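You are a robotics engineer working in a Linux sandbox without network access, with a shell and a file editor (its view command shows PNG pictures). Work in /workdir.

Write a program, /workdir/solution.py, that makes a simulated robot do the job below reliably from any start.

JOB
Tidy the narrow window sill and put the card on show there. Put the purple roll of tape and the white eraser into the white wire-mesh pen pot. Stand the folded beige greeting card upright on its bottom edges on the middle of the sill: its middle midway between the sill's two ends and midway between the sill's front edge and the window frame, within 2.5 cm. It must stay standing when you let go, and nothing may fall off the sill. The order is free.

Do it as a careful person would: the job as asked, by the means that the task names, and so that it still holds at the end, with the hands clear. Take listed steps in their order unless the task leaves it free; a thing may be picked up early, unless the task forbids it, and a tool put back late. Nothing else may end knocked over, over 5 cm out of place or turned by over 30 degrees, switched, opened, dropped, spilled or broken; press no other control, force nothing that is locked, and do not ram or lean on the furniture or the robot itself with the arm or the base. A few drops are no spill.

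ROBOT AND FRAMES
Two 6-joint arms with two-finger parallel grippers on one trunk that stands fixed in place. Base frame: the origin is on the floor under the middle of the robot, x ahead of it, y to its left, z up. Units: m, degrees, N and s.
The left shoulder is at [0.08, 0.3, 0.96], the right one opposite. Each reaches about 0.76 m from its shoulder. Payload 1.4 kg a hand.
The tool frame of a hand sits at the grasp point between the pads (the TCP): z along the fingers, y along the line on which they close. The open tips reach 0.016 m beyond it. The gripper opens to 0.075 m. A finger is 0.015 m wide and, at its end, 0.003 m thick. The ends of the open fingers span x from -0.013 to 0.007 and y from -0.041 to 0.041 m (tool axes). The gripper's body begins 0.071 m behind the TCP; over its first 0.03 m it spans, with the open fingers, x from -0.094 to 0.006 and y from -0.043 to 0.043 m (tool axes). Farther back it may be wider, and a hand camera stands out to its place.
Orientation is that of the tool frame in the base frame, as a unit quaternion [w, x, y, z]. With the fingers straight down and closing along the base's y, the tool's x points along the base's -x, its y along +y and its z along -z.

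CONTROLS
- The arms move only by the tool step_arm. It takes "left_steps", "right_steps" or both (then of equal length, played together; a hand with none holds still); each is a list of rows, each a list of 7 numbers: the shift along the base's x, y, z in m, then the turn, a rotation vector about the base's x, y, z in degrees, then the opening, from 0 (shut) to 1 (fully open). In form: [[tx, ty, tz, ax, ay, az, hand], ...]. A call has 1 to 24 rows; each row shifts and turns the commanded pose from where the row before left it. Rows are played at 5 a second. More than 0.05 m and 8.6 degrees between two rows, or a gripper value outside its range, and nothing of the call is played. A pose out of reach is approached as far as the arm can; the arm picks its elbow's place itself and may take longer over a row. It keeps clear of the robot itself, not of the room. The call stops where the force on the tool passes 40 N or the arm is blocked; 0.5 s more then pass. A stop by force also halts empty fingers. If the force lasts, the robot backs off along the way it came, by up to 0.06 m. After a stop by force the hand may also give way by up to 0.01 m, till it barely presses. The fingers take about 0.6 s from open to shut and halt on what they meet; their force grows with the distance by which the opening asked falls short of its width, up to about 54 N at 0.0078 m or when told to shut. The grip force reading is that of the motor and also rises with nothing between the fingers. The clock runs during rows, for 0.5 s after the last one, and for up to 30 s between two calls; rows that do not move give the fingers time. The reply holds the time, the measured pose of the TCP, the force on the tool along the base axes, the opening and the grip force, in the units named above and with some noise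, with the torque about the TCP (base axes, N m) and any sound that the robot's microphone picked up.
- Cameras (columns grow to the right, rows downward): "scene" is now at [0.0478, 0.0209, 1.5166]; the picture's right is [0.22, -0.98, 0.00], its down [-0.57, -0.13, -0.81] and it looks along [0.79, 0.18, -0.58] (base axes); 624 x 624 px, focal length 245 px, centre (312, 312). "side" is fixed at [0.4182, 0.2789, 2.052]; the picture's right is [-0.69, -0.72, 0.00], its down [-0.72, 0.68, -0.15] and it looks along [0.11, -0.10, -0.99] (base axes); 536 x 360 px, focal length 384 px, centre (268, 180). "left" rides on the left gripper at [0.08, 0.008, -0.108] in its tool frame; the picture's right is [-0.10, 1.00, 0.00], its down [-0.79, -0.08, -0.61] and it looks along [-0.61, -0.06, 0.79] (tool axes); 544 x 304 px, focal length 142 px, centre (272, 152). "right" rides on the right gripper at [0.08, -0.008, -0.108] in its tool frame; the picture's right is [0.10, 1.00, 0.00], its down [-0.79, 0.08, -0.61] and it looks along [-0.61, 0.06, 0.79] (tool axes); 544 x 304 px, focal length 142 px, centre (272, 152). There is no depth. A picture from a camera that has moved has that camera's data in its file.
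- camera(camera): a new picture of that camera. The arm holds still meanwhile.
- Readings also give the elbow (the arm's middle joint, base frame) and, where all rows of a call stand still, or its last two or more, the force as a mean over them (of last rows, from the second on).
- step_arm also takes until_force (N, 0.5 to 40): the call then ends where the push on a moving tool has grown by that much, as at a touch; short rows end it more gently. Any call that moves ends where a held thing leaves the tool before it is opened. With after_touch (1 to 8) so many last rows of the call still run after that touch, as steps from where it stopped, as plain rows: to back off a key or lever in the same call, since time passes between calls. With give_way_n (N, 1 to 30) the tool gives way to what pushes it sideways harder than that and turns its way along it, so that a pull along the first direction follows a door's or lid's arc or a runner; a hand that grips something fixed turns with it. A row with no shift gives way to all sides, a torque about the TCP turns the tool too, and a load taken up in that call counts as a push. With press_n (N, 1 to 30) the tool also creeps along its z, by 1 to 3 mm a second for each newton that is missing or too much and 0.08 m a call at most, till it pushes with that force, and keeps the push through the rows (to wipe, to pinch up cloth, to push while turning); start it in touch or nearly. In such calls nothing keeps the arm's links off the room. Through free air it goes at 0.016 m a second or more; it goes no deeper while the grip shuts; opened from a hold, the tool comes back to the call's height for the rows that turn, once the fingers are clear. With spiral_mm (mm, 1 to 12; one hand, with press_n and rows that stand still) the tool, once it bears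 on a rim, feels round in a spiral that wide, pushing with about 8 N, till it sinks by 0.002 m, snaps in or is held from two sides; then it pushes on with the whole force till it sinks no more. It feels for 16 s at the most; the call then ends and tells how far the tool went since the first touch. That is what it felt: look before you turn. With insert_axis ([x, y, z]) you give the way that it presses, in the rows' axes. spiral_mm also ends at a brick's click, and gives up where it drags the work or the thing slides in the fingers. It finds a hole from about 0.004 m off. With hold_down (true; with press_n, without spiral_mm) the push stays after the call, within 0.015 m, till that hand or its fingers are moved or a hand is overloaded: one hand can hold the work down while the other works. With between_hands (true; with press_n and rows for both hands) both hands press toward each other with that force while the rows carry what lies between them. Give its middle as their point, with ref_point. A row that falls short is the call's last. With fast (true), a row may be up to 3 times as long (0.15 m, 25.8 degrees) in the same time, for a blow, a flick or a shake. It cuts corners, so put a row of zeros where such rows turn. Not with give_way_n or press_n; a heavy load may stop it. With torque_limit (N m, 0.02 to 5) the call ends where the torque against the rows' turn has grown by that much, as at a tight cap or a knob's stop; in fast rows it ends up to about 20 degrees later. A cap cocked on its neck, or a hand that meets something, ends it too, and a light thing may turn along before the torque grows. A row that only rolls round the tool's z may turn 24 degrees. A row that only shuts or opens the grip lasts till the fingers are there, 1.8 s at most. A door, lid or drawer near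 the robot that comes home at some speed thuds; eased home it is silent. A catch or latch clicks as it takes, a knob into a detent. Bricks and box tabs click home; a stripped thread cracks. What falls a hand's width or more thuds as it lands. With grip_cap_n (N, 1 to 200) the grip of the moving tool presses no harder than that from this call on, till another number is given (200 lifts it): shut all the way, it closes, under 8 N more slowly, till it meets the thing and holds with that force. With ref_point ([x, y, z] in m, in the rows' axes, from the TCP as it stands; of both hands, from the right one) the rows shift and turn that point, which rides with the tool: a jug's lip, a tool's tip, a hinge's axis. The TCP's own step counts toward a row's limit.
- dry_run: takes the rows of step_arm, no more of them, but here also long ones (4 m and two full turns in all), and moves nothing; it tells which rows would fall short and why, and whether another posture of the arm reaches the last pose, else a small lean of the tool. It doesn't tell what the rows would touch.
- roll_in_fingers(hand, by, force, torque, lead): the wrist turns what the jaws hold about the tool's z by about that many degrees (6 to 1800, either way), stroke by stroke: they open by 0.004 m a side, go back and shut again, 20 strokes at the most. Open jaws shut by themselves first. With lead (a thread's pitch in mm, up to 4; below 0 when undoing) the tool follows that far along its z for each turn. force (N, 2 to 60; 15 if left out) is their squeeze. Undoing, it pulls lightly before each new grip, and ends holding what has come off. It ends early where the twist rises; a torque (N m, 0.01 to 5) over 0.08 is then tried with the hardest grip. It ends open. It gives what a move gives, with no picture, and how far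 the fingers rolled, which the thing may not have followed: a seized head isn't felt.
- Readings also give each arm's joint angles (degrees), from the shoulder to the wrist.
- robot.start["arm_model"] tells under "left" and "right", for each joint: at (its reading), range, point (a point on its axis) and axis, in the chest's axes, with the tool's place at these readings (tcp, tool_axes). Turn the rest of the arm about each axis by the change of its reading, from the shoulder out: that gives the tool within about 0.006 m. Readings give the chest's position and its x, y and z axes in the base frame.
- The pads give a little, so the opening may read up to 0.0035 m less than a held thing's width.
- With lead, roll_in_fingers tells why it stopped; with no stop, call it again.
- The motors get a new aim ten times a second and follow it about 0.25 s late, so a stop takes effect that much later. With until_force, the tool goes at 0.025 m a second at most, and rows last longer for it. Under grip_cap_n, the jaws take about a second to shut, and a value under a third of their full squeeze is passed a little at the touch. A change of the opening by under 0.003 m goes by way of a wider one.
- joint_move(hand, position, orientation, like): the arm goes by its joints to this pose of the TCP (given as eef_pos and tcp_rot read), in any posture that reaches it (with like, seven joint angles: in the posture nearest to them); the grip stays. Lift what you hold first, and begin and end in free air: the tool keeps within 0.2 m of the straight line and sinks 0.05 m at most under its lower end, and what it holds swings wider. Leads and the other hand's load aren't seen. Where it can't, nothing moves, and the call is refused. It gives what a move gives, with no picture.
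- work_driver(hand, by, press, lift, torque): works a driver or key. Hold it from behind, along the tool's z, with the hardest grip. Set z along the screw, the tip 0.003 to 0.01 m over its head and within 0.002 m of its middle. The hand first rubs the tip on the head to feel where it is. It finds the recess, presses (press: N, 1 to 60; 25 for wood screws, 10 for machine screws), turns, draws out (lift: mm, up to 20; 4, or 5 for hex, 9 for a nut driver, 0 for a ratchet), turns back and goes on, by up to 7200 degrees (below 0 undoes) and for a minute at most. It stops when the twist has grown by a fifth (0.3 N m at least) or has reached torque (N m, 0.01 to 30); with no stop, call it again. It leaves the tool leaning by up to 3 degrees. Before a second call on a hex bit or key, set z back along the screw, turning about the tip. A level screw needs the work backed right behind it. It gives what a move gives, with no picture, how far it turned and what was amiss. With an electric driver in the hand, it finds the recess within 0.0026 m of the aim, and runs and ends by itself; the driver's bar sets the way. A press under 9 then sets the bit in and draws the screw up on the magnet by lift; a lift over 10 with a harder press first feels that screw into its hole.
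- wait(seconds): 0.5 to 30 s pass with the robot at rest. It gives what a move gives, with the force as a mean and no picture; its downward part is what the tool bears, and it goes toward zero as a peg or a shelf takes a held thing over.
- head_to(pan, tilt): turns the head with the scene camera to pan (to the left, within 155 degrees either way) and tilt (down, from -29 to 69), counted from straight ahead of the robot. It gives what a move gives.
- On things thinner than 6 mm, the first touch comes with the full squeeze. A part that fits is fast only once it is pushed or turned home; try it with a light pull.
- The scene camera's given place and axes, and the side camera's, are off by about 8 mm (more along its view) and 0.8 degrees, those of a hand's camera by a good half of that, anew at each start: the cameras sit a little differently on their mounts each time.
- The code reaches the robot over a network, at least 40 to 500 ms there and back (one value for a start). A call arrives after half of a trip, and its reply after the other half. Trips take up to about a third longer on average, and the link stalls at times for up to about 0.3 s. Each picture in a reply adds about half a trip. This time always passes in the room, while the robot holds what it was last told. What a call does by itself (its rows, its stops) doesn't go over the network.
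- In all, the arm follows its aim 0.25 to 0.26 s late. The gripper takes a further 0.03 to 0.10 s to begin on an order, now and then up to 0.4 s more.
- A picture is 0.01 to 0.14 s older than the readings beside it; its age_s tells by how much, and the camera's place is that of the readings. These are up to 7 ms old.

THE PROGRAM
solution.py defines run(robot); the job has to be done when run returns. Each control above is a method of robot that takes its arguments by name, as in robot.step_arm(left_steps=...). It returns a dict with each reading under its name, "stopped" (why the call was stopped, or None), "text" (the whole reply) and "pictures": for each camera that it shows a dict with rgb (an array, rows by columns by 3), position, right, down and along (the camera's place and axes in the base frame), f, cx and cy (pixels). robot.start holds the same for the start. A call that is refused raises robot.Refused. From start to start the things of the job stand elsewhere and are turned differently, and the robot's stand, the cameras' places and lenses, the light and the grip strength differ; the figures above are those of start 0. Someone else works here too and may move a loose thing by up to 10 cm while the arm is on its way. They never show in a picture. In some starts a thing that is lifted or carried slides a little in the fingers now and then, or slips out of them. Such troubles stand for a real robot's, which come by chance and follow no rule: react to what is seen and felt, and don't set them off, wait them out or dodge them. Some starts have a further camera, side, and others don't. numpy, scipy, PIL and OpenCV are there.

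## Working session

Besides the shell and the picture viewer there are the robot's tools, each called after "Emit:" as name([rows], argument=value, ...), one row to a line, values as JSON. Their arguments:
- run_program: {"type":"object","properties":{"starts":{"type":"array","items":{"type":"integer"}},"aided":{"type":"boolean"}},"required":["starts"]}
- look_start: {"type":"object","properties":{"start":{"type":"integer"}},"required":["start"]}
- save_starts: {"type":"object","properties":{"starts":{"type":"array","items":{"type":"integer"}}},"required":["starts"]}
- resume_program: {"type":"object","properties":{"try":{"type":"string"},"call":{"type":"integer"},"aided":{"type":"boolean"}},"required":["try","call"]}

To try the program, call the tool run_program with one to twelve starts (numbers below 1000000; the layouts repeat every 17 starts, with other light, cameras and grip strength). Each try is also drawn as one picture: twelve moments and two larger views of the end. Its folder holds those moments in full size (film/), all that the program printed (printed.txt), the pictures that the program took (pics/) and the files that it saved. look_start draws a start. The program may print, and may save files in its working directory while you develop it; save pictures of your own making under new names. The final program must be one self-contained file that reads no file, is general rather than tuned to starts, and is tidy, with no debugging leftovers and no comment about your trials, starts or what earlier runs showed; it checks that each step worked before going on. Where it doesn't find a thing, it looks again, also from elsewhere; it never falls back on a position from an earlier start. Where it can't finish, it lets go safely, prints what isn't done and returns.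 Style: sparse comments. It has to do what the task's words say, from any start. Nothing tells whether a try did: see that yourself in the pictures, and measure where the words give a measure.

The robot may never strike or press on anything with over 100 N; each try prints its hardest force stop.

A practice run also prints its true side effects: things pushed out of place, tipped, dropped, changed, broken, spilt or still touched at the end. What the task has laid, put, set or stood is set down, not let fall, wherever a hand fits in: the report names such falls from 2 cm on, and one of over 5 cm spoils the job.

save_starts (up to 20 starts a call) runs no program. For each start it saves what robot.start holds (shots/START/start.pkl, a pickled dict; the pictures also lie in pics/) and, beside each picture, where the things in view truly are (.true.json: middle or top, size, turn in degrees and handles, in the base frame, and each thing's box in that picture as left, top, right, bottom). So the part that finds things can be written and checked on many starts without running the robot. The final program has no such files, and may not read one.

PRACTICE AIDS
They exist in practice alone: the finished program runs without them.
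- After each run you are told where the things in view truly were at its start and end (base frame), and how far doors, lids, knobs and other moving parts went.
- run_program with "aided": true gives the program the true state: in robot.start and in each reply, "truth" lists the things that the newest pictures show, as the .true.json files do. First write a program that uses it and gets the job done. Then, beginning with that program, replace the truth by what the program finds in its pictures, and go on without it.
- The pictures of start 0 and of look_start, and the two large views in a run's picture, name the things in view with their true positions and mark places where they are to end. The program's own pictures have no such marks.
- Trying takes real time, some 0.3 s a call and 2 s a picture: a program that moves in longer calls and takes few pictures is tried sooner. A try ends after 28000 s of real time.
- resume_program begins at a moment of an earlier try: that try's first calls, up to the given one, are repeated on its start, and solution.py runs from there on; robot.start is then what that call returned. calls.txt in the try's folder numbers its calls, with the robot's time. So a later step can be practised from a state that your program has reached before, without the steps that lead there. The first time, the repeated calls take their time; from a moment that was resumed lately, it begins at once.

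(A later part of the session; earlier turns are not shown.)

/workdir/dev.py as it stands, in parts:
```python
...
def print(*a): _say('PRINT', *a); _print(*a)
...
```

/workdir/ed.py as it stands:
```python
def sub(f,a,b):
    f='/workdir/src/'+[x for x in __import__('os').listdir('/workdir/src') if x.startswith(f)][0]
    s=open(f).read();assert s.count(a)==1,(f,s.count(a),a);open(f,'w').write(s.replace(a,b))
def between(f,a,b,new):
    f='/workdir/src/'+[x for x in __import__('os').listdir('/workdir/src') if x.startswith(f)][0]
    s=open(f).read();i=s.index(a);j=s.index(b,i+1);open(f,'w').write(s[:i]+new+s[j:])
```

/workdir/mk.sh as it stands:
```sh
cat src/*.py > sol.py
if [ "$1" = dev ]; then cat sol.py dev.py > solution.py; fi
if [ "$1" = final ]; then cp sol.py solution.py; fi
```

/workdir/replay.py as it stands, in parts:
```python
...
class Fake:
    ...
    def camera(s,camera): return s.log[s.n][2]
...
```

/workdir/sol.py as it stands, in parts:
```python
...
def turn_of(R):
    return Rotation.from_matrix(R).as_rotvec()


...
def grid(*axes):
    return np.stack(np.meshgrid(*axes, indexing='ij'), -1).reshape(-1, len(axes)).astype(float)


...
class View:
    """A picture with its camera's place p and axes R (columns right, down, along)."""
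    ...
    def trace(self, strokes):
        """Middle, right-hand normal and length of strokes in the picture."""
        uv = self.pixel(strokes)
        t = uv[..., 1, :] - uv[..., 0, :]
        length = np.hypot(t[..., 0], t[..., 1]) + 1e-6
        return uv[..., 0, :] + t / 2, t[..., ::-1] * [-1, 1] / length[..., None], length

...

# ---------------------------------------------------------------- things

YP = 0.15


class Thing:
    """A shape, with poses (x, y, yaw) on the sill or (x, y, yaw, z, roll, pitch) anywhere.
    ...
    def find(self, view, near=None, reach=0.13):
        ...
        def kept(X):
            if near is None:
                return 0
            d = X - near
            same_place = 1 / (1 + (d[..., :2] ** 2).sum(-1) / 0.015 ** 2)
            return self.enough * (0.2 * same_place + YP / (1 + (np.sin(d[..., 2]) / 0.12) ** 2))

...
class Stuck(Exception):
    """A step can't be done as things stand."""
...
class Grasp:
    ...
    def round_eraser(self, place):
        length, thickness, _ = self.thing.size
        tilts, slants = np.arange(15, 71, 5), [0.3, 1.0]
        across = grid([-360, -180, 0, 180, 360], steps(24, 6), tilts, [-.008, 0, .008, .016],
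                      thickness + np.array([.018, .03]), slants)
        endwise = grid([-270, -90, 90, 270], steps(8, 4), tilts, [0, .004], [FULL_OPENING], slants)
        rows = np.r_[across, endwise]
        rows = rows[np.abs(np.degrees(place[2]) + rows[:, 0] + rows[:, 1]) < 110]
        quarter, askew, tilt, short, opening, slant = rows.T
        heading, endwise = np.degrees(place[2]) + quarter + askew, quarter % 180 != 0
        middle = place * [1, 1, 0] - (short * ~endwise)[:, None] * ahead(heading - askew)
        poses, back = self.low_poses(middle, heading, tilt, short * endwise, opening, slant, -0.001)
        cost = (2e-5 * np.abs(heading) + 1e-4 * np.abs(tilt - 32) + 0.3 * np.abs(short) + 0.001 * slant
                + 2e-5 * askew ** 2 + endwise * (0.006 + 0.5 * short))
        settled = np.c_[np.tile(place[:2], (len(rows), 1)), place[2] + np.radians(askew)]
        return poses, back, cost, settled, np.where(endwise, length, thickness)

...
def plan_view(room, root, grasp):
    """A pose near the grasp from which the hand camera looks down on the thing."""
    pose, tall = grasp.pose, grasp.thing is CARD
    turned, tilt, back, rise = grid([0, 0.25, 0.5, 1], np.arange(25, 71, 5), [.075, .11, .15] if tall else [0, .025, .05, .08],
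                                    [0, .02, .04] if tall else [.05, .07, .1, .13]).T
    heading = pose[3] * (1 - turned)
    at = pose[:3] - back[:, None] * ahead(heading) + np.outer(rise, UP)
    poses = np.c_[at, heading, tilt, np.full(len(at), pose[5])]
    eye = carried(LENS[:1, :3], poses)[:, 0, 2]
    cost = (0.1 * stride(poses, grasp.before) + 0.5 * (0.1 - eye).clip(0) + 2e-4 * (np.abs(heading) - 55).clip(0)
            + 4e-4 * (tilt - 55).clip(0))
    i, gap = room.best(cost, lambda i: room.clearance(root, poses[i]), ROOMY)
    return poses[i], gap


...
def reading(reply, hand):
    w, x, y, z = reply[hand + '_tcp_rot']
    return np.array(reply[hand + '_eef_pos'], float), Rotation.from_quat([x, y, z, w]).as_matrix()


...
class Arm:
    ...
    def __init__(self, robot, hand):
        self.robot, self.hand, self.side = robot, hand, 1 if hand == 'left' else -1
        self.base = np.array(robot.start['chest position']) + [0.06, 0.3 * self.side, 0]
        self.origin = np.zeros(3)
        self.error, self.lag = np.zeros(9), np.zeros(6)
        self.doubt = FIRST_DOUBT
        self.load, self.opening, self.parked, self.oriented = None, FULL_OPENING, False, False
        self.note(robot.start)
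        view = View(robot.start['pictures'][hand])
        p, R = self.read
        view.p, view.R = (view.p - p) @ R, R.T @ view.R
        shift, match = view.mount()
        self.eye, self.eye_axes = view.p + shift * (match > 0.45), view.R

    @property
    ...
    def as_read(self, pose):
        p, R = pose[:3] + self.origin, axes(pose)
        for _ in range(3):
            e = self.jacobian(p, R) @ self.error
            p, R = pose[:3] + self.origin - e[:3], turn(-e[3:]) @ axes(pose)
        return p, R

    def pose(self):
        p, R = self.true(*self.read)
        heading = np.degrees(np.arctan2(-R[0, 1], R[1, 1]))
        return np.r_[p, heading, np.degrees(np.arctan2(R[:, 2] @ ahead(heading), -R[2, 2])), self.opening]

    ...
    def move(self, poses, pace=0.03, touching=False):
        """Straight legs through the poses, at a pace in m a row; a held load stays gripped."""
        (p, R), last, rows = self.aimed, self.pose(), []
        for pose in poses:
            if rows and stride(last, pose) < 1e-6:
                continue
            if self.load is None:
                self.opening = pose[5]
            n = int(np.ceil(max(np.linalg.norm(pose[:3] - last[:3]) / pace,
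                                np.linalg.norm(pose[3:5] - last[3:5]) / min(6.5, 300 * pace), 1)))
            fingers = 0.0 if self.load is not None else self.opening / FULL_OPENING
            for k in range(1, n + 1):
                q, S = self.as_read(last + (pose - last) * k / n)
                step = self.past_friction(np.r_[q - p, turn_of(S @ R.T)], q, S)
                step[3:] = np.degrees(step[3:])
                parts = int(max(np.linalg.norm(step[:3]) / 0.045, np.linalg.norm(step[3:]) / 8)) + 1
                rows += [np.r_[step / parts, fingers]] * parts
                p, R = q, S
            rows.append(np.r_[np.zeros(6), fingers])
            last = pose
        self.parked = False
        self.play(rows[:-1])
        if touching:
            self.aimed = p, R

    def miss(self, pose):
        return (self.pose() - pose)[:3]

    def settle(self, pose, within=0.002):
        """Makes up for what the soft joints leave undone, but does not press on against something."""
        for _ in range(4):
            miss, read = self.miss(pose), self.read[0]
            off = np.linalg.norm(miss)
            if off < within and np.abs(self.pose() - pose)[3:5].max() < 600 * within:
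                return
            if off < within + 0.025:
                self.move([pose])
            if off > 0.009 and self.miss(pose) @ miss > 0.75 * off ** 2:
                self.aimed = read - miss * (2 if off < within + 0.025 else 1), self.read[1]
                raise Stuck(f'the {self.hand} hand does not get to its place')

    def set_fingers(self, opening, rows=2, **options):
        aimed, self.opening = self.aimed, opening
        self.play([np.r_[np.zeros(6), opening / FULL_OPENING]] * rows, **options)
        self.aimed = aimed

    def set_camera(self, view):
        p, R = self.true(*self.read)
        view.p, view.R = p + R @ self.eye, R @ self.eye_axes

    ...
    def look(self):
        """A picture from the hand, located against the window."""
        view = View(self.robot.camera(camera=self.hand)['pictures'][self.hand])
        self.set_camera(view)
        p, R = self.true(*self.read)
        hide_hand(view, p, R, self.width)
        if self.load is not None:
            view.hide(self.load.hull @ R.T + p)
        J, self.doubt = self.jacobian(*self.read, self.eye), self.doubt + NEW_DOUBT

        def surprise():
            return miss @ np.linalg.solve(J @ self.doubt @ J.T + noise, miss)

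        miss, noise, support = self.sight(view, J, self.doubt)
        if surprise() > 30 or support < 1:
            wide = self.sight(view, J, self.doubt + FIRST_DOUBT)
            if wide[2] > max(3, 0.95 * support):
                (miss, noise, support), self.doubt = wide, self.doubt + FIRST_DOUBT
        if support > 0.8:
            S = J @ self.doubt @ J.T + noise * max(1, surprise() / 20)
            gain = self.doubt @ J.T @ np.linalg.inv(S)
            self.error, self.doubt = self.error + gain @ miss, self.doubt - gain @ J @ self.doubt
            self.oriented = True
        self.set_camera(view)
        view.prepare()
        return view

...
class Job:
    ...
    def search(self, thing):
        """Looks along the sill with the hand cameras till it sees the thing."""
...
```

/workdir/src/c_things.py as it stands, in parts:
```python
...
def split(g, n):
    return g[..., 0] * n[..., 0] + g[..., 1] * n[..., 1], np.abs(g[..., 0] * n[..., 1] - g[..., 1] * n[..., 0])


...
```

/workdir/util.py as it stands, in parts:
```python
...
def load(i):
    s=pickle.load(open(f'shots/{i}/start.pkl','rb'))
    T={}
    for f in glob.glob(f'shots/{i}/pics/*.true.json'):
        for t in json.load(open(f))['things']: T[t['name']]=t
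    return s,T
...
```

```bash
cd /workdir && cat runs/007_start3/trace.txt | cut -c1-220 | head -150
```

```text
[1 2] move l (250 420 840)(20 0)(75) miss (-1.5 -0.8 -0.8) (0.0 -0.5) 
[2 3] move r (250 -420 840)(-20 0)(75) miss (-2.3 -2.9 -1.9) (-0.3 -0.2) 
[4 5]   locate (150 250 80) 3.0 shift (-2 -0 18) (-0.2 -0.1 -0.6) sd (0.6 0.8 2.0) q 7.7
[4 5]   locate (25 25 25) 3.0 shift (-0 0 -0) (0.0 -0.0 -0.0) sd (0.6 0.8 2.0) q 7.7
[4 5]   find stamp (0 460)(0) 0.62  err(0 1)(0)
[4 5]   find card (17 -222)(1) 1.25  err(0 -1)(1)
[4 5]   find pen pot (38 286)(0) 0.40  err(-3 -2)(0)
[4 5]   find tape roll (6 -48)(0) 0.63  err(-3 -1)(0)
[4 5]   find eraser (41 165)(-50) 0.41  err(-3 -2)(-9)
[5 10] move l (-232 270 148)(0 30)(75) miss (3.8 1.1 -5.6) (-0.5 0.0) 
[6 12] move l (-228 271 142)(-0 30)(75) (-130 170 150)(0 30)(75) miss (0.7 3.4 6.4) (0.3 0.1) 
[7 12]   locate (30 29 30) 8.4 shift (-4 -6 -17) (0.1 -2.6 3.0) sd (0.8 2.1 1.2) q 4.0
[7 12] look left (-131 174 145)(3 33)(75) eye z 188
[7 12]   find pen pot (41 288)(0) 0.31  err(0 -1)(0)
[7 12]   find tape roll (4 -46)(0) 0.66  err(-5 1)(0)
[7 12]   find eraser (41 166)(-44) 0.56  err(-3 -1)(-3)
[7 12] grasp tape roll (0 -46 17)(0 45)(62) room 15
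[8 16] move l (-131 174 145)(3 33)(62) (-50 -46 87)(0 45)(62) miss (1.1 0.8 -0.7) (0.0 -0.2) 
[9 16]   locate (8 9 8) 1.5 shift (-5 5 -3) (0.5 -0.1 0.2) sd (0.9 4.4 1.2) q 2.8
[9 16] look left (-52 -45 83)(0 45)(62) eye z 100
[9 16]   find tape roll (4 -43)(0) 0.69  err(-5 4)(0)
[9 16] grasp tape roll (0 -43 17)(0 45)(62) room 15
[10 18] move l (-52 -45 83)(0 45)(62) (-13 -43 60)(0 45)(62) miss (-2.9 0.5 -2.2) (-0.1 -0.3) 
[11 19] move l (-13 -43 60)(0 45)(62) miss (2.2 -2.1 3.2) (0.1 0.5) 
[12 20] move l (-13 -43 60)(0 45)(62) miss (2.4 -1.2 1.6) (0.1 0.5) 
[13 21] move l (-13 -43 60)(0 45)(62) miss (-0.2 -0.3 -4.0) (-0.2 -0.5) 
[14 22] move l (-13 -43 60)(0 45)(62) miss (-2.1 -0.6 0.6) (-0.1 -0.1) 
[15 22]   locate (5 8 5) 1.5 shift (3 -6 -1) (0.3 -0.1 0.3) sd (1.0 1.0 1.1) q 1.9
[15 22] look left (-13 -48 60)(0 45)(62) eye z 76
[15 22]   find tape roll (5 -48)(0) 0.64  err(-4 -1)(0)
[15 22] grasp tape roll (1 -48 17)(0 45)(62) room 15
[16 24] move l (1 -48 25)(0 45)(62) miss (1.0 3.6 5.3) (0.2 0.4) 
[17 25] move l (1 -48 25)(0 45)(62) miss (-0.4 0.8 -1.3) (0.0 -0.3) 
[18 26] move l (1 -48 17)(0 45)(62) miss (1.5 -2.1 4.4) (-0.0 0.4) 
[19 29] fingers 0 w 40.9 21.9 (1 -50 18)(0 45)(0)
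[20 30] move l (1 -48 29)(0 45)(62) miss (0.4 0.2 -5.2) (0.1 -0.3) w 40.9 inhand(2 -2 0)
[21 33] move l (1 -47 24)(0 45)(54) (20 107 32)(0 45)(54) miss (0.7 -4.5 2.7) (-0.2 -0.5) w 40.9 inhand(3 -3 0)
[22 38] move l (20 103 125)(0 45)(54) (37 288 138)(0 45)(54) miss (1.2 2.7 1.2) (0.1 0.5) w 40.9 inhand(4 -3 1)
[23 38]   locate (6 7 5) 1.5 shift (2 -2 1) (-0.7 -0.0 -0.2) sd (0.2 1.5 0.5) q 3.9
[23 38] look left (40 287 140)(-0 46)(41) eye z 155
[23 38]   find pen pot (41 287)(0) 0.34  err(-0 -1)(0)
[23 38]   find eraser (44 168)(-43) 0.44  err(-0 2)(-2)
[24 40] move l (37 287 138)(0 45)(54) miss (0.5 -0.9 -2.6) (-0.1 -0.1) w 40.9 inhand(2 2 -0)
[25 41] move l (37 287 121)(0 45)(54) miss (-1.3 -0.4 2.2) (-0.0 -0.2) w 40.9 inhand(2 2 -0)
[26 43] TRUE washi tape roll (9 -47 10) -> (41 289 14) yaw -5.0 {'tilt': 0, 'foot_top_z': [0.954, 0.974]}
[26 43] heard: thud
[26 43] fingers 54 w 54.2 0.1 (35 287 124)(0 45)(54)
[27 44] move l (37 287 143)(0 45)(54) miss (0.2 1.0 4.8) (0.2 0.7) 
[28 44]   locate (5 5 5) 1.5 shift (0 2 0) (-0.2 -0.1 -0.1) sd (0.2 1.4 0.5) q 4.0
[28 44] look left (37 289 148)(0 46)(54) eye z 162
[28 44]   find pen pot (41 287)(0) 0.38  err(-0 -1)(0)
[28 44]   find tape roll None 0.00 LOW 
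[28 44] grasp eraser (40 171 16)(-31 40)(40) room 11
[29 48] move l (37 289 148)(0 46)(40) (15 171 156)(0 46)(40) (40 171 66)(-31 40)(40) miss (-0.2 -0.0 -0.4) (-0.2 -0.8) 
[30 48]   locate (5 5 5) 1.5 shift (1 3 -0) (0.2 -0.1 0.1) sd (0.7 3.0 0.6) q 1.7
[30 48] look left (41 172 65)(-31 39)(40) eye z 94
[30 48]   find pen pot (37 288)(0) 0.21 LOW err(-4 0)(0)
[30 48]   find eraser (44 170)(-40) 0.41  err(0 3)(1)
[30 48] grasp eraser (41 172 16)(-28 40)(40) room 12
[31 50] move l (41 172 65)(-31 39)(40) (29 178 59)(-28 40)(40) miss (0.9 -0.9 -3.7) (-0.1 -0.1) 
[32 51] move l (29 178 59)(-28 40)(40) miss (-0.9 -0.8 4.1) (-0.0 0.4) 
[33 52] move l (29 178 59)(-28 40)(40) miss (-0.1 0.1 3.4) (0.1 0.1) 
[34 53] move l (29 178 59)(-28 40)(40) miss (-0.1 -0.4 -3.6) (0.0 -0.2) 
[35 54] move l (29 178 59)(-28 40)(40) miss (-0.6 -0.4 -3.6) (0.0 -0.4) 
[36 54]   locate (5 6 5) 1.5 shift (0 4 0) (0.2 -0.0 -0.1) sd (0.5 2.6 0.7) q 1.7
[36 54] look left (28 179 55)(-28 40)(40) eye z 83
[36 54]   find pen pot (44 298)(0) 0.21 LOW err(3 10)(0)
[36 54]   find eraser (47 176)(-30) 0.45  err(3 9)(11)
[36 54] grasp eraser (43 177 16)(-18 40)(40) room 12
[37 57] move l (28 179 55)(-28 40)(40) (30 181 59)(-18 40)(40) miss (-0.1 0.1 -0.1) (-0.1 0.0) 
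[38 58] move l (43 177 24)(-18 40)(40) miss (1.1 1.9 5.6) (0.1 0.5) 
[39 59] TRUE eraser (44 167 6) -> (47 165 6) yaw 139.0 {'tilt': 0, 'foot_top_z': [0.95, 0.962]}
[39 59] move l (43 177 24)(-18 40)(40) miss (3.7 -0.1 5.0) (0.0 1.1) 
[40 60] move l (43 177 24)(-18 40)(40) miss (3.8 -0.3 4.5) (-0.0 1.2) 
[41 61] move l (43 177 24)(-18 40)(40) miss (3.5 -0.3 3.9) (0.1 1.1) 
[42 62] move l (43 177 24)(-18 40)(40) miss (3.1 -0.7 4.2) (0.0 0.9) 
[43 64] move l (43 177 16)(-18 40)(40) miss (4.1 -0.7 11.3) (-0.0 1.7) 
[44 67] TRUE eraser (47 165 6) -> (53 171 6) yaw 139.0 {'tilt': 0, 'foot_top_z': [0.95, 0.962]}
[44 67] fingers 0 w 0.0 45.6 (48 174 28)(-18 42)(0)
[45 68] TRUE eraser (53 171 6) -> (49 158 6) yaw 139.0 {'tilt': 0, 'foot_top_z': [0.95, 0.962]}
[45 68] fingers 40 w 39.9 0.0 (49 174 27)(-18 43)(40)
[46 70] TRUE eraser (49 158 6) -> (24 160 6) yaw 138.0 {'tilt': 0, 'foot_top_z': [0.95, 0.962]}
[46 70] move l (30 181 59)(-18 40)(40) miss (-14.5 0.2 -21.1) (-0.2 -4.6) 
[46 70] PRINT the fingers missed the eraser
[46 70] grasp eraser (43 177 16)(-18 40)(40) room 12
[47 71] move l (16 181 38)(-18 35)(40) (19 184 66)(-18 40)(40) miss (0.2 0.4 -0.4) (0.1 0.1) 
[48 71]   locate (5 6 5) 1.5 shift (-0 -0 -0) (-0.0 0.0 -0.1) sd (0.4 1.4 0.8) q 2.0
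[48 71] look left (19 185 65)(-18 40)(40) eye z 92
[48 71]   find pen pot (44 290)(0) 0.21 LOW err(3 2)(0)
[48 71]   find eraser (24 164)(-42) 0.57  err(0 4)(0)
[48 71] grasp eraser (21 166 16)(-42 35)(40) room 14
[49 74] move l (19 185 65)(-18 40)(40) (2 183 66)(-42 35)(40) miss (0.1 -0.6 0.2) (0.1 0.2) 
[50 74]   locate (5 6 5) 1.5 shift (-0 -1 1) (-0.1 -0.1 0.0) sd (0.6 1.7 0.9) q 1.7
[50 74] look left (2 181 67)(-42 35)(40) eye z 104
[50 74]   find pen pot (34 292)(0) 0.24  err(-7 4)(0)
[50 74]   find eraser (24 164)(-43) 0.53  err(0 4)(-1)
[50 74] grasp eraser (21 167 16)(-43 35)(40) room 14
[51 76] move l (2 181 67)(-42 35)(40) (12 176 59)(-43 35)(40) miss (-1.0 0.8 0.7) (0.4 -0.5) 
[52 76]   locate (5 5 5) 1.5 shift (0 1 -0) (0.2 0.0 0.2) sd (0.6 1.8 0.9) q 1.4
[52 76] look left (11 178 59)(-43 34)(40) eye z 98
[52 76]   find pen pot (33 293)(0) 0.18 LOW err(-8 5)(0)
[52 76]   find eraser (25 163)(-43) 0.53  err(1 3)(-1)
[52 76] grasp eraser (22 165 16)(-43 35)(40) room 14
[53 79] move l (22 165 24)(-43 35)(40) miss (0.5 -0.3 1.2) (-0.5 0.1) 
[54 80] move l (22 165 16)(-43 35)(40) miss (2.7 0.6 1.7) (0.0 0.2) 
[55 83] fingers 0 w 21.0 21.3 (25 166 18)(-43 36)(0)
[56 84] move l (22 165 28)(-43 35)(40) miss (0.8 0.6 -3.4) (0.1 -0.2) w 21.0 inhand(-3 -0 -2)
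[57 90] move l (23 166 115)(0 45)(34) (28 292 154)(0 45)(34) (28 292 139)(0 45)(34) miss (1.7 -1.2 -6.4) (0.0 -1.4) w 21.0 inhand(-2 -5 -4)
[58 91] move l (28 292 139)(0 45)(34) miss (-1.9 -0.1 7.7) (-0.1 1.3) w 21.0 inhand(-2 -5 -3)
[59 92] move l (28 292 139)(0 45)(34) miss (0.7 0.7 0.7) (0.1 -0.2) w 21.0 inhand(-2 -5 -3)
[60 92]   locate (5 6 5) 1.5 shift (-1 -2 -0) (-0.5 0.0 -0.4) sd (0.2 1.6 0.6) q 3.8
[60 92] look left (28 290 139)(-0 45)(21) eye z 155
[60 92]   find pen pot (40 290)(0) 0.37  err(-1 2)(0)
[61 94] move l (28 290 139)(-0 45)(34) (34 290 139)(0 45)(34) miss (0.9 -0.9 -1.9) (-0.3 0.0) w 21.0 inhand(-3 1 -2)
[62 94]   locate (5 5 5) 1.5 shift (-0 2 0) (0.0 0.2 0.2) sd (0.2 1.5 0.6) q 3.7
[62 94] look left (35 291 136)(-0 45)(21) eye z 153
[62 94]   find pen pot (40 290)(0) 0.38  err(-1 2)(0)
[63 96] move l (34 290 127)(0 45)(34) miss (-0.8 1.2 -2.8) (0.4 -0.5) w 21.0 inhand(-2 -1 -3)
[64 98] TRUE eraser (24 160 6) -> (42 293 30) yaw 167.0 {'tilt': 0, 'foot_top_z': [0.974, 0.986]}
[64 98] fingers 34 w 33.9 0.1 (33 290 125)(0 45)(34)
[65 99] move l (34 290 144)(0 45)(34) miss (0.9 0.9 5.4) (0.3 0.6) 
[66 99]   locate (5 5 5) 1.5 shift (-0 0 0) (-0.1 -0.1 -0.0) sd (0.2 1.5 0.6) q 3.8
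[66 99] look left (35 291 150)(0 46)(34) eye z 164
[66 99]   find pen pot (41 288)(0) 0.38  err(-0 -0)(0)
[66 99]   find eraser (48 345)(9) 0.18 LOW err(6 52)(22)
[66 99] grasp card (-2 -199 105)(-57 70)(44) room 23
[67 104] move l (35 291 150)(0 46)(44) (-43 -136 105)(-57 55)(44) miss (0.2 1.9 -1.7) (0.2 -0.3) 
[68 104]   locate (7 7 5) 1.5 shift (1 -4 -1) (0.6 -0.3 -0.2) sd (1.1 0.8 1.0) q 1.8
[68 104] look left (-43 -138 102)(-57 54)(44) eye z 96
[68 104]   find card (19 -225)(1) 1.09  err(2 -4)(1)
[68 104] grasp card (-1 -202 105)(-57 70)(44) room 23
[69 106] move l (-43 -138 102)(-57 54)(44) (-31 -156 105)(-57 70)(44) miss (1.2 -2.6 -0.5) (-0.2 0.1) 
[70 106]   locate (5 5 5) 1.5 shift (6 -4 -2) (0.3 0.3 -0.3) sd (1.0 0.5 0.7) q 2.1
[70 106] look left (-26 -162 102)(-58 70)(44) eye z 63
[70 106]   find card (21 -224)(1) 1.03  err(4 -2)(1)
[70 106] grasp card (1 -201 105)(-57 70)(44) room 23
[71 108] move l (-26 -162 102)(-58 70)(44) (-28 -154 105)(-57 70)(44) miss (0.7 -0.8 -1.3) (-0.1 -0.2) 
[72 110] move l (1 -201 105)(-57 70)(44) miss (0.6 1.0 3.3) (0.3 0.1) 
[73 111] move l (1 -201 105)(-57 70)(44) miss (-0.9 -1.1 -1.7) (-0.2 0.1) 
[74 115] fingers 0 w 0.3 59.2 (-1 -203 101)(-58 70)(0)
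[75 116] fingers 0 w 0.3 58.4 (-1 -203 101)(-58 70)(0)
[76 118] move l (1 -201 117)(-57 70)(44) miss (0.0 0.3 -3.5) (0.1 -0.4) w 0.3 inhand(-3 3 6)
[77 122] move l (1 -200 113)(-57 70)(44) (-17 23 117)(-58 70)(44) miss (3.9 2.6 4.7) (0.1 0.1) w 0.3 inhand(-3 2 6)
[78 122] move l (-17 23 117)(-58 70)(44) miss (-2.7 0.5 -1.0) (-0.0 0.0) w 0.3 inhand(-1 6 6)
[79 122]   locate (5 5 5) 1.5 shift (7 1 -1) (0.1 -0.1 0.3) sd (1.2 0.6 0.7) q 2.4
[79 122] look left (-15 25 115)(-57 70)(0) eye z 76
[80 124] move l (-17 23 117)(-58 70)(44) miss (0.1 -0.7 -1.3) (-0.1 0.0) w 0.3 inhand(-7 3 6)
[81 126] move l (-17 23 103)(-58 70)(44) miss (0.5 -0.4 5.1) (-0.0 0.1) w 0.3 inhand(-8 3 7)
[82 127] TRUE greeting card (17 -221 74) -> (-3 0 74) yaw 90.0 {'tilt': 0, 'foot_top_z': [0.95, 1.098], 'handles': [[0.574, 0.051, 1.09]]}
[82 127] fingers 22 w 22.0 0.2 (-17 23 107)(-58 70)(22)
```

```bash
cd /workdir && sh mk.sh && python show.py -2 007_start3:30,36,48,52
```

```text
(no output)
```

View /workdir/v/a.png

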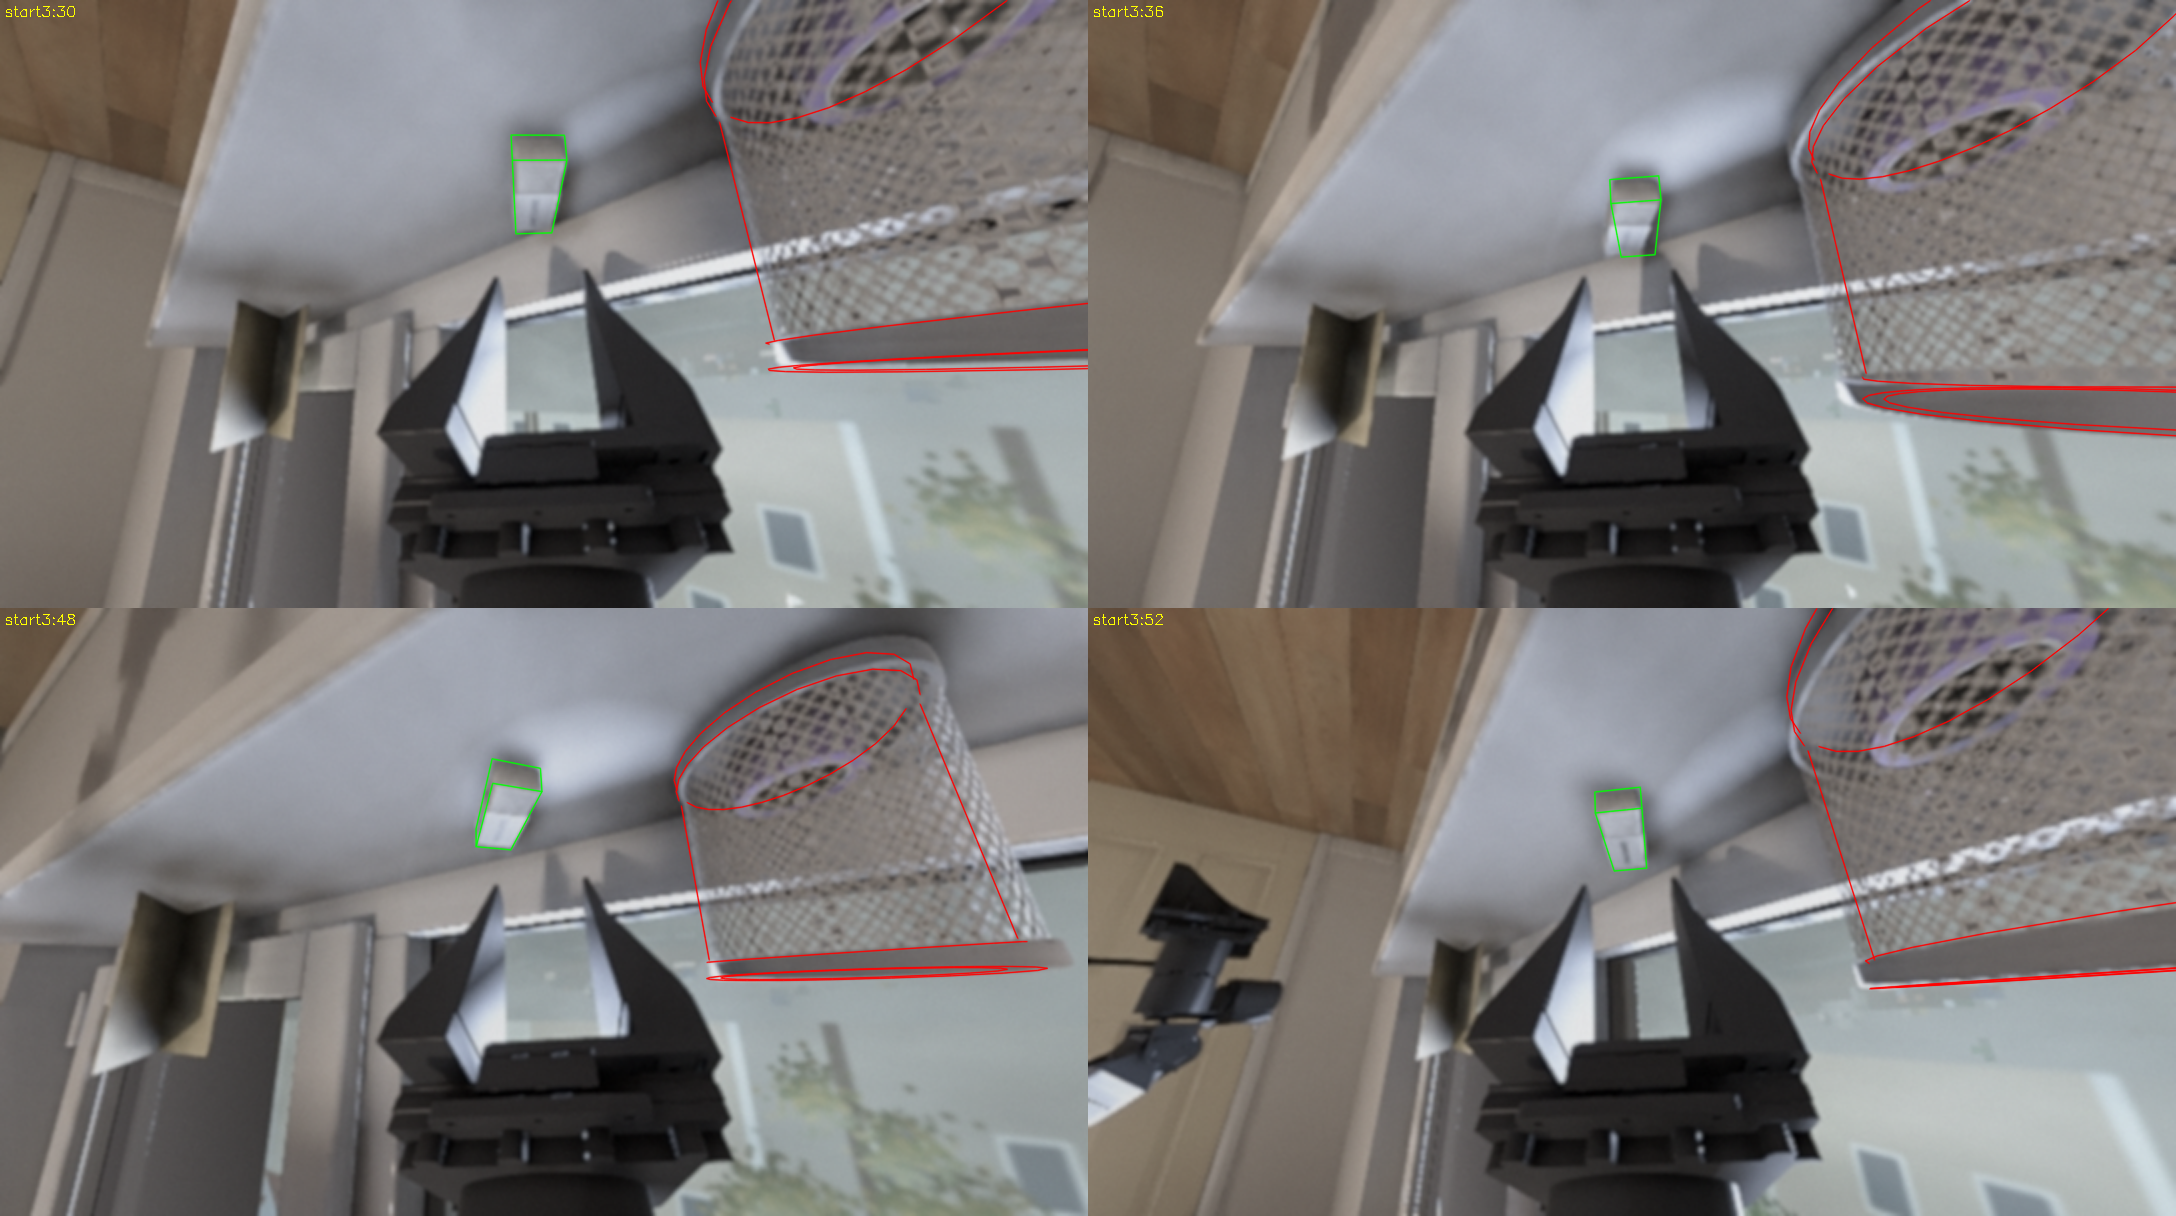

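```bash
cd /workdir && python -c "
import pickle
D=pickle.load(open('runs/007_start3/log.pkl','rb'))
for n in (6,7,19):
    name,kw,r=D['log'][n];print(name,[k for k in r]);print(r['text'][:900])
"; cat runs/007_start16/trace.txt | cut -c1-200 | grep -n "card\|PRINT\|fingers" | head -70
```

```text
step_arm ['stopped', 'text', 'clock', 'left_eef_pos', 'left_tcp_rot', 'left_force', 'left_torque', 'left_grip_width', 'left_grasp_force', 'left_joint angles', 'left_elbow', 'right_eef_pos', 'right_tcp_rot', 'right_force', 'right_torque', 'right_grip_width', 'right_grasp_force', 'right_joint angles', 'right_elbow', "left joints allow a turn about the tool's z of", 'chest position', 'chest axes', 'head pan, tilt', 'truth', 'pictures']
clock: 12.0
left_eef_pos: [0.4228, 0.2234, 1.0884]
left_tcp_rot: [0.26, -0.002, 0.966, 0.003]
left_force: [-5.9, 3.7, -6.6]
left_torque: [-0.07, -0.09, -0.01]
left_grip_width: 0.0749
left_grasp_force: 0.1
left_joint angles: [13.7, 8.2, 0.0, 72.8, 69.6, 97.2, 12.1]
left_elbow: [0.1162, 0.286, 1.2211]
right_eef_pos: [0.2473, -0.4227, 0.8377]
right_tcp_rot: [-0.004, 0.176, 0.984, 0.0]
right_force: [-0.5, 0.2, 0.6]
right_torque: [-0.01, 0.01, -0.04]
right_grip_width: 0.0749
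right_grasp_force: 0.0
right_joint angles: [-31.0, 8.8, 0.0, 129.5, 42.0, 90.2, -10.7]
right_elbow: [0.1121, -0.3309, 1.2209]
left joints allow a turn about the tool's z of: [130.0, -110.0]
chest position: [-0.0, 0.0, 0.96]
chest axes: [[1.0, 0.0, 0.0], [0.0, 1.0, 0.0], [0.0, 0.0, 1.0]]
head pan, tilt: [-0.1, 40.0]
camera ['stopped', 'text', 'taken', 'truth', 'pictures']
taken
step_arm ['stopped', 'text', 'clock', 'left_eef_pos', 'left_tcp_rot', 'left_force', 'left_mean force', 'left_torque', 'left_grip_width', 'left_grasp_force', 'left_joint angles', 'left_elbow', 'right_eef_pos', 'right_tcp_rot', 'right_force', 'right_mean force', 'right_torque', 'right_grip_width', 'right_grasp_force', 'right_joint angles', 'right_elbow', "left joints allow a turn about the tool's z of", 'chest position', 'chest axes', 'head pan, tilt', 'truth', 'pictures']
clock: 28.8
left_eef_pos: [0.5566, 0.0054, 0.9615]
left_tcp_rot: [0.363, 0.03, 0.931, -0.004]
left_force: [0.0, 1.1, -0.4]
left_mean force: [0.12, 0.28, 0.12]
left_torque: [-0.02, -0.05, -0.04]
left_grip_width: 0.0409
left_grasp_force: 21.9
left_joint angles: [35.0, 47.0, 0.0, 49.4, 45.8, 111.4, 23.9]
left_elbow: [0.2348, 0.1779, 1.1401]
right_eef_pos: [0.2468, -0.4227, 0.8374]
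right_tcp_rot: [-0.004, 0.176, 0.984, 0.0]
right_force: [0.1, 1.2, 1.0]
right_mean force: [-0.55, 0.58, 0.78]
right_torque: [0.02, -0.01, -0.04]
right_grip_width: 0.0749
right_grasp_force: 0.0
right_joint angles: [-31.0, 8.9, 0.0, 129.6, 42.0, 90.2, -10.8]
right_elbow: [0.1121, -0.3309, 1.2209]
left joints allow a turn about the tool's z of: [140.0, -90.0]
chest position: [-0.0, 0.0, 0.96]
chest axes: [[1.0, 0.0, 0.0], [0.0, 1.0, 0.0], [0.0, 0.0, 1.0]]
head pan, tilt: [-0.1, 40.0]
6:[4 5]   find card (2 -178)(0) 1.14  err(-1 0)(0)
30:[14 23] fingers 0 w 40.9 23.0 (-28 -15 18)(-0 38)(0)
44:[23 39] fingers 54 w 54.0 0.1 (-26 333 117)(0 45)(54)
67:[34 54] fingers 0 w 61.2 21.6 (-1 186 19)(10 31)(0)
76:[40 64] fingers 74 w 74.3 0.1 (-28 332 123)(0 45)(74)
82:[42 65] grasp card (-17 -155 105)(-57 65)(32) room 21
89:[46 72]   find card (12 -185)(0) 0.99  err(9 -7)(0)
90:[46 72] grasp card (-8 -162 105)(-57 65)(32) room 21
95:[49 75]   find card (14 -191)(0) 0.94  err(11 -13)(0)
96:[49 75] grasp card (-6 -168 105)(-57 65)(32) room 20
99:[52 81] TRUE greeting card (3 -178 74) -> (8 -175 75) yaw 92.0 {'tilt': 1, 'foot_top_z': [0.95, 1.099], 'handles': [[0.635, -0.075, 1.091]]}
100:[52 81] fingers 0 w 0.4 42.2 (-5 -170 98)(-57 65)(0)
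101:[53 82] fingers 0 w 0.4 41.7 (-5 -170 98)(-57 65)(0)
108:[59 91] TRUE greeting card (8 -175 75) -> (-8 16 74) yaw 91.0 {'tilt': 0, 'foot_top_z': [0.95, 1.098], 'handles': [[0.62, 0.117, 1.09]]}
109:[59 91] fingers 16 w 16.3 0.1 (-18 23 102)(-58 65)(16)
110:[60 93] fingers 32 w 32.5 0.2 (-19 23 102)(-58 65)(32)
116:[65 102]   find card (-8 17)(-2) 1.13  err(0 1)(-3)
118:[65 102] grasp card (-26 41 105)(-60 65)(32) room 21
123:[68 109]   find card (-8 17)(-2) 0.95  err(-0 1)(-3)
124:[68 109] grasp card (-27 41 105)(-60 65)(32) room 21
128:[70 111]   find card (8 -1)(-2) 1.06  err(16 -17)(-3)
129:[70 111] grasp card (-11 23 105)(-60 65)(32) room 21
133:[72 113]   find card (7 0)(-2) 0.97  err(15 -16)(-3)
134:[72 113] grasp card (-12 24 105)(-60 65)(32) room 21
138:[74 115]   find card (9 -2)(-2) 0.94  err(17 -18)(-3)
139:[74 115] grasp card (-10 21 105)(-60 65)(32) room 21
141:[76 120] TRUE greeting card (-8 16 74) -> (-3 19 74) yaw 89.0 {'tilt': 1, 'foot_top_z': [0.949, 1.099], 'handles': [[0.624, 0.118, 1.09]]}
142:[76 120] fingers 0 w 0.2 58.0 (-10 21 106)(-60 65)(0)
143:[77 121] fingers 0 w 0.2 57.9 (-10 21 106)(-60 65)(0)
149:[82 127] TRUE greeting card (-3 19 74) -> (-11 22 74) yaw 91.0 {'tilt': 0, 'foot_top_z': [0.95, 1.098], 'handles': [[0.617, 0.123, 1.09]]}
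150:[82 127] fingers 16 w 16.1 0.1 (-18 23 105)(-58 65)(16)
151:[83 128] fingers 32 w 32.1 0.0 (-19 23 104)(-58 65)(32)
157:[88 136]   find card (-14 22)(2) 1.13  err(-3 -0)(1)
159:[88 136] grasp card (-34 44 105)(-56 65)(32) room 21
164:[91 144]   find card (-10 26)(2) 1.07  err(1 4)(1)
165:[91 144] grasp card (-30 48 105)(-56 65)(32) room 21
169:[93 146]   find card (-9 22)(2) 1.07  err(2 0)(1)
170:[93 146] grasp card (-29 45 105)(-56 65)(32) room 21
172:[95 151] TRUE greeting card (-11 22 74) -> (-8 24 74) yaw 93.0 {'tilt': 1, 'foot_top_z': [0.949, 1.099], 'handles': [[0.619, 0.125, 1.09]]}
173:[95 151] fingers 0 w 0.2 57.8 (-28 43 107)(-56 65)(0)
174:[96 152] fingers 0 w 0.2 58.1 (-28 43 107)(-56 66)(0)
182:[103 160] TRUE greeting card (-8 24 74) -> (4 2 74) yaw 91.0 {'tilt': 0, 'foot_top_z': [0.95, 1.098], 'handles': [[0.631, 0.102, 1.09]]}
183:[103 160] fingers 16 w 16.1 0.0 (-16 22 108)(-58 66)(16)
184:[104 161] fingers 32 w 32.1 0.0 (-16 22 108)(-58 66)(32)
190:[109 169]   find card (4 3)(-1) 1.17  err(-0 1)(-2)
192:[109 169] PRINT not done: []
```

```bash
cd /workdir && cat > st.py <<'E'
import glob,re,numpy as np
W=[];Z=[]
for f in sorted(glob.glob('runs/00[67]*/trace.txt')):
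    L=open(f).read().split('\n');prev=None;push=None
    for i,l in enumerate(L):
        m=re.search(r'move \w (.*) miss \((.*?)\)',l)
        if not m:
            if 'look' in l or 'fingers' in l: prev=None
            continue
        tgt=re.findall(r'\([^)]*\)\([^)]*\)\([^)]*\)',m[1])[-1];miss=np.array(m[2].split(),float)
        if tgt==prev:
            push=push-last; W.append((np.linalg.norm(push-(miss-first)),f[5:-10],l[:9]))
        else: first=miss;push=np.zeros(3)
        prev=tgt;last=miss
        j=i+1
        while 'TRUE' in L[j]: j+=1
        if 'fingers 0' in L[j]: Z.append((miss.round(1).tolist(),f[5:-10],l[:9],L[j].split()[5]))
w=np.array([x[0] for x in W]);print(len(w),np.percentile(w,[50,90,99]));print(sorted(W)[-12:])
Z=[z for z in Z if float(z[3])>1 or float(z[3])==0];z=np.array([x[0] for x in Z]);print(len(z),z.mean(0),z.std(0));print(sorted(Z,key=lambda x:x[0][2])[-8:])
E
python st.py
```

```text
357 [ 3.1144823   9.71290481 20.21741748]
[(np.float64(13.834377470634522), '006_start2', '[38 57] m'), (np.float64(15.461565250646519), '006_start6', '[66 116] '), (np.float64(16.36276260293475), '006_start9', '[22 30] m'), (np.float64(16.538742394752994), '006_start3', '[66 105] '), (np.float64(17.10263137648707), '006_start3', '[56 88] m'), (np.float64(17.35079248910551), '007_start3', '[41 61] m'), (np.float64(17.9002793274295), '006_start9', '[28 43] m'), (np.float64(18.349386910739007), '006_start2', '[39 58] m'), (np.float64(22.59491093144649), '007_start3', '[42 62] m'), (np.float64(31.53696244092002), '006_start3', '[67 106] '), (np.float64(47.276844226322886), '006_start3', '[68 107] '), (np.float64(62.997222160981025), '006_start3', '[69 108] ')]
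48 [ 0.80208333 -0.16458333  1.61458333] [0.89080712 0.72154048 2.27806475]
[([1.0, 0.6, 3.5], '006_start2', '[16 24] m', '40.6'), ([1.5, -1.0, 3.8], '006_start6', '[21 37] m', '40.7'), ([0.5, 0.5, 3.9], '006_start9', '[23 31] m', '40.9'), ([1.5, -2.1, 4.4], '007_start3', '[18 26] m', '40.9'), ([0.8, -0.1, 4.6], '006_start8', '[17 25] m', '40.8'), ([2.4, -0.1, 5.2], '006_start9', '[52 71] m', '61.0'), ([1.7, -0.4, 6.5], '006_start11', '[20 30] m', '41.0'), ([4.1, -0.7, 11.3], '007_start3', '[43 64] m', '0.0')]
```

```bash
cd /workdir && cat > e.py <<'E'
from ed import *
sub('c',"YP = 0.15\n\n\n","\n")
sub('c',"YP / (1 +","0.25 / (1 +")
sub('c',"# ---------------------------------------------------------------- things\n\n\n","# ---------------------------------------------------------------- things\n\n")
sub('f',"""thickness + np.array([.018, .03]), slants)""","""thickness + np.array([.018, .028, .04]), slants)""")
sub('f',"""                + 2e-5 * askew ** 2 + endwise * (0.006 + 0.5 * short))""",
"""                + 2e-5 * askew ** 2 + np.where(endwise, 0.008 + 0.5 * short, 0.12 * (thickness + 0.04 - opening)))""")
sub('f',"""            + 4e-4 * (tilt - 55).clip(0))""","""            + 4e-4 * (tilt - 55).clip(0) + tall * 5e-4 * (40 - np.abs(heading - pose[3])).clip(0))""")
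sub('f','''"""A pose near the grasp from which the hand camera looks down on the thing."""''','''"""A pose near the grasp from which the hand camera looks down on a thing, or aslant at the card."""''')
sub('f',"""    turned, tilt, back, rise = grid([0, 0.25, 0.5, 1], np.arange(25, 71, 5), [.075, .11, .15] if tall else [0, .025, .05, .08],
                                    [0, .02, .04] if tall else [.05, .07, .1, .13]).T
""","""    backs, rises = ([.075, .11, .15], [0, .02, .04]) if tall else ([0, .025, .05, .08], [.05, .07, .1, .13])
    turned, tilt, back, rise = grid([0, 0.25, 0.5, 0.75, 1], np.arange(25, 71, 5), backs, rises).T
""")
sub('g',"""            for k in range(1, n + 1):
                q, S = self.as_read(last + (pose - last) * k / n)
""","""            for k in np.r_[1:n, n - np.array([0.5, 0.2, 0] if n > 1 and pace > 0.015 else [0])]:
                q, S = self.as_read(last + (pose - last) * k / n)
""")
between('g',"    def settle(","    def set_fingers(",'''    def settle(self, pose, within=0.002):
        """Makes up for what the soft joints leave undone, but does not press on against something."""
        pushed = np.zeros(3)
        for _ in range(4):
            miss = self.miss(pose)
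            if np.linalg.norm(miss) < within and np.abs(self.pose() - pose)[3:5].max() < 600 * within:
                return
            pushed -= miss
            if np.linalg.norm(pushed) > within + 0.022:
                self.aimed = self.read[0] + pushed, self.read[1]
                raise Stuck(f'the {self.hand} hand does not get to its place')
            self.move([pose])

''')
sub('g',"""        self.eye, self.eye_axes = view.p + shift * (match > 0.45), view.R
""","""        self.eye_as_given, self.eye, self.eye_axes = view.p, view.p + shift * (match > 0.45), view.R
""")
sub('g',"""        view = View(self.robot.camera(camera=self.hand)['pictures'][self.hand])
        self.set_camera(view)
""","""        view = View(self.robot.camera(camera=self.hand)['pictures'][self.hand])
        R = view.R @ self.eye_axes.T
        self.read = self.aimed = view.p - R @ self.eye_as_given, R
        self.set_camera(view)
""")
E
python e.py && sh mk.sh && python - <<'E'
import pickle,numpy as np
from sol import *
D=pickle.load(open('runs/007_start3/log.pkl','rb'))['log']
s=D[0][2];v=View(s['pictures']['left']);p,R=reading(s,'left');e=(v.p-p)@R;A=R.T@v.R
last=None
for name,kw,r in D:
    if name=='step_arm': last=r
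    if name=='camera' and kw['camera']=='left':
        v=View(r['pictures']['left']);S=v.R@A.T;q=v.p-S@e;p,R=reading(last,'left');print(((q-p)*1000).round(1),np.degrees(turn_of(S@R.T)).round(2))
print(r['pictures'].keys() if 'pictures' in r else '', {k:v for k,v in D[7][2]['pictures']['left'].items() if k!='rgb'})
E
```

```text
[-0.2 -0.1 -0.2] [-0.05 -0.04  0.02]
[-0.7 -0.1 -0.2] [-0.06  0.   -0.03]
[-0.2  0.4  0.2] [ 0.12 -0.17  0.15]
[-0.6  0.3 -0.3] [-0.01 -0.01  0.08]
[-0.4 -0.1 -0.4] [ 0.02 -0.03  0.02]
[ 0.1 -0.2  0. ] [ 0.03 -0.05  0.1 ]
[0.1 0.3 0.1] [-0.1  -0.06  0.04]
[-0.2  0.6 -0.2] [ 0.03 -0.04  0.1 ]
[0.3 0.6 0.4] [0.   0.02 0.15]
[ 0.2 -0.3 -0.1] [-0.03  0.02 -0.03]
[-0.5 -0.1 -0.2] [-0.1  -0.03  0.12]
[-0.5  0.3 -0.2] [0.05 0.04 0.15]
[-0.4  0.1  0.1] [-0.03 -0.05  0.05]
[-0.  -0.6 -0.4] [0.03 0.03 0.01]
[ 0.   0.1 -1. ] [0.07 0.09 0.12]
[ 0.2 -0.  -0.7] [0.02 0.02 0.09]
dict_keys(['scene']) {'position': array([0.2995, 0.2295, 1.1407]), 'right': array([0.0795, 0.9954, 0.0532]), 'down': array([ 0.3737, -0.0793,  0.9242]), 'along': array([ 0.9242, -0.0535, -0.3783]), 'f': 142.4, 'cx': 272.0, 'cy': 152.0, 'age_s': 0.042}
```

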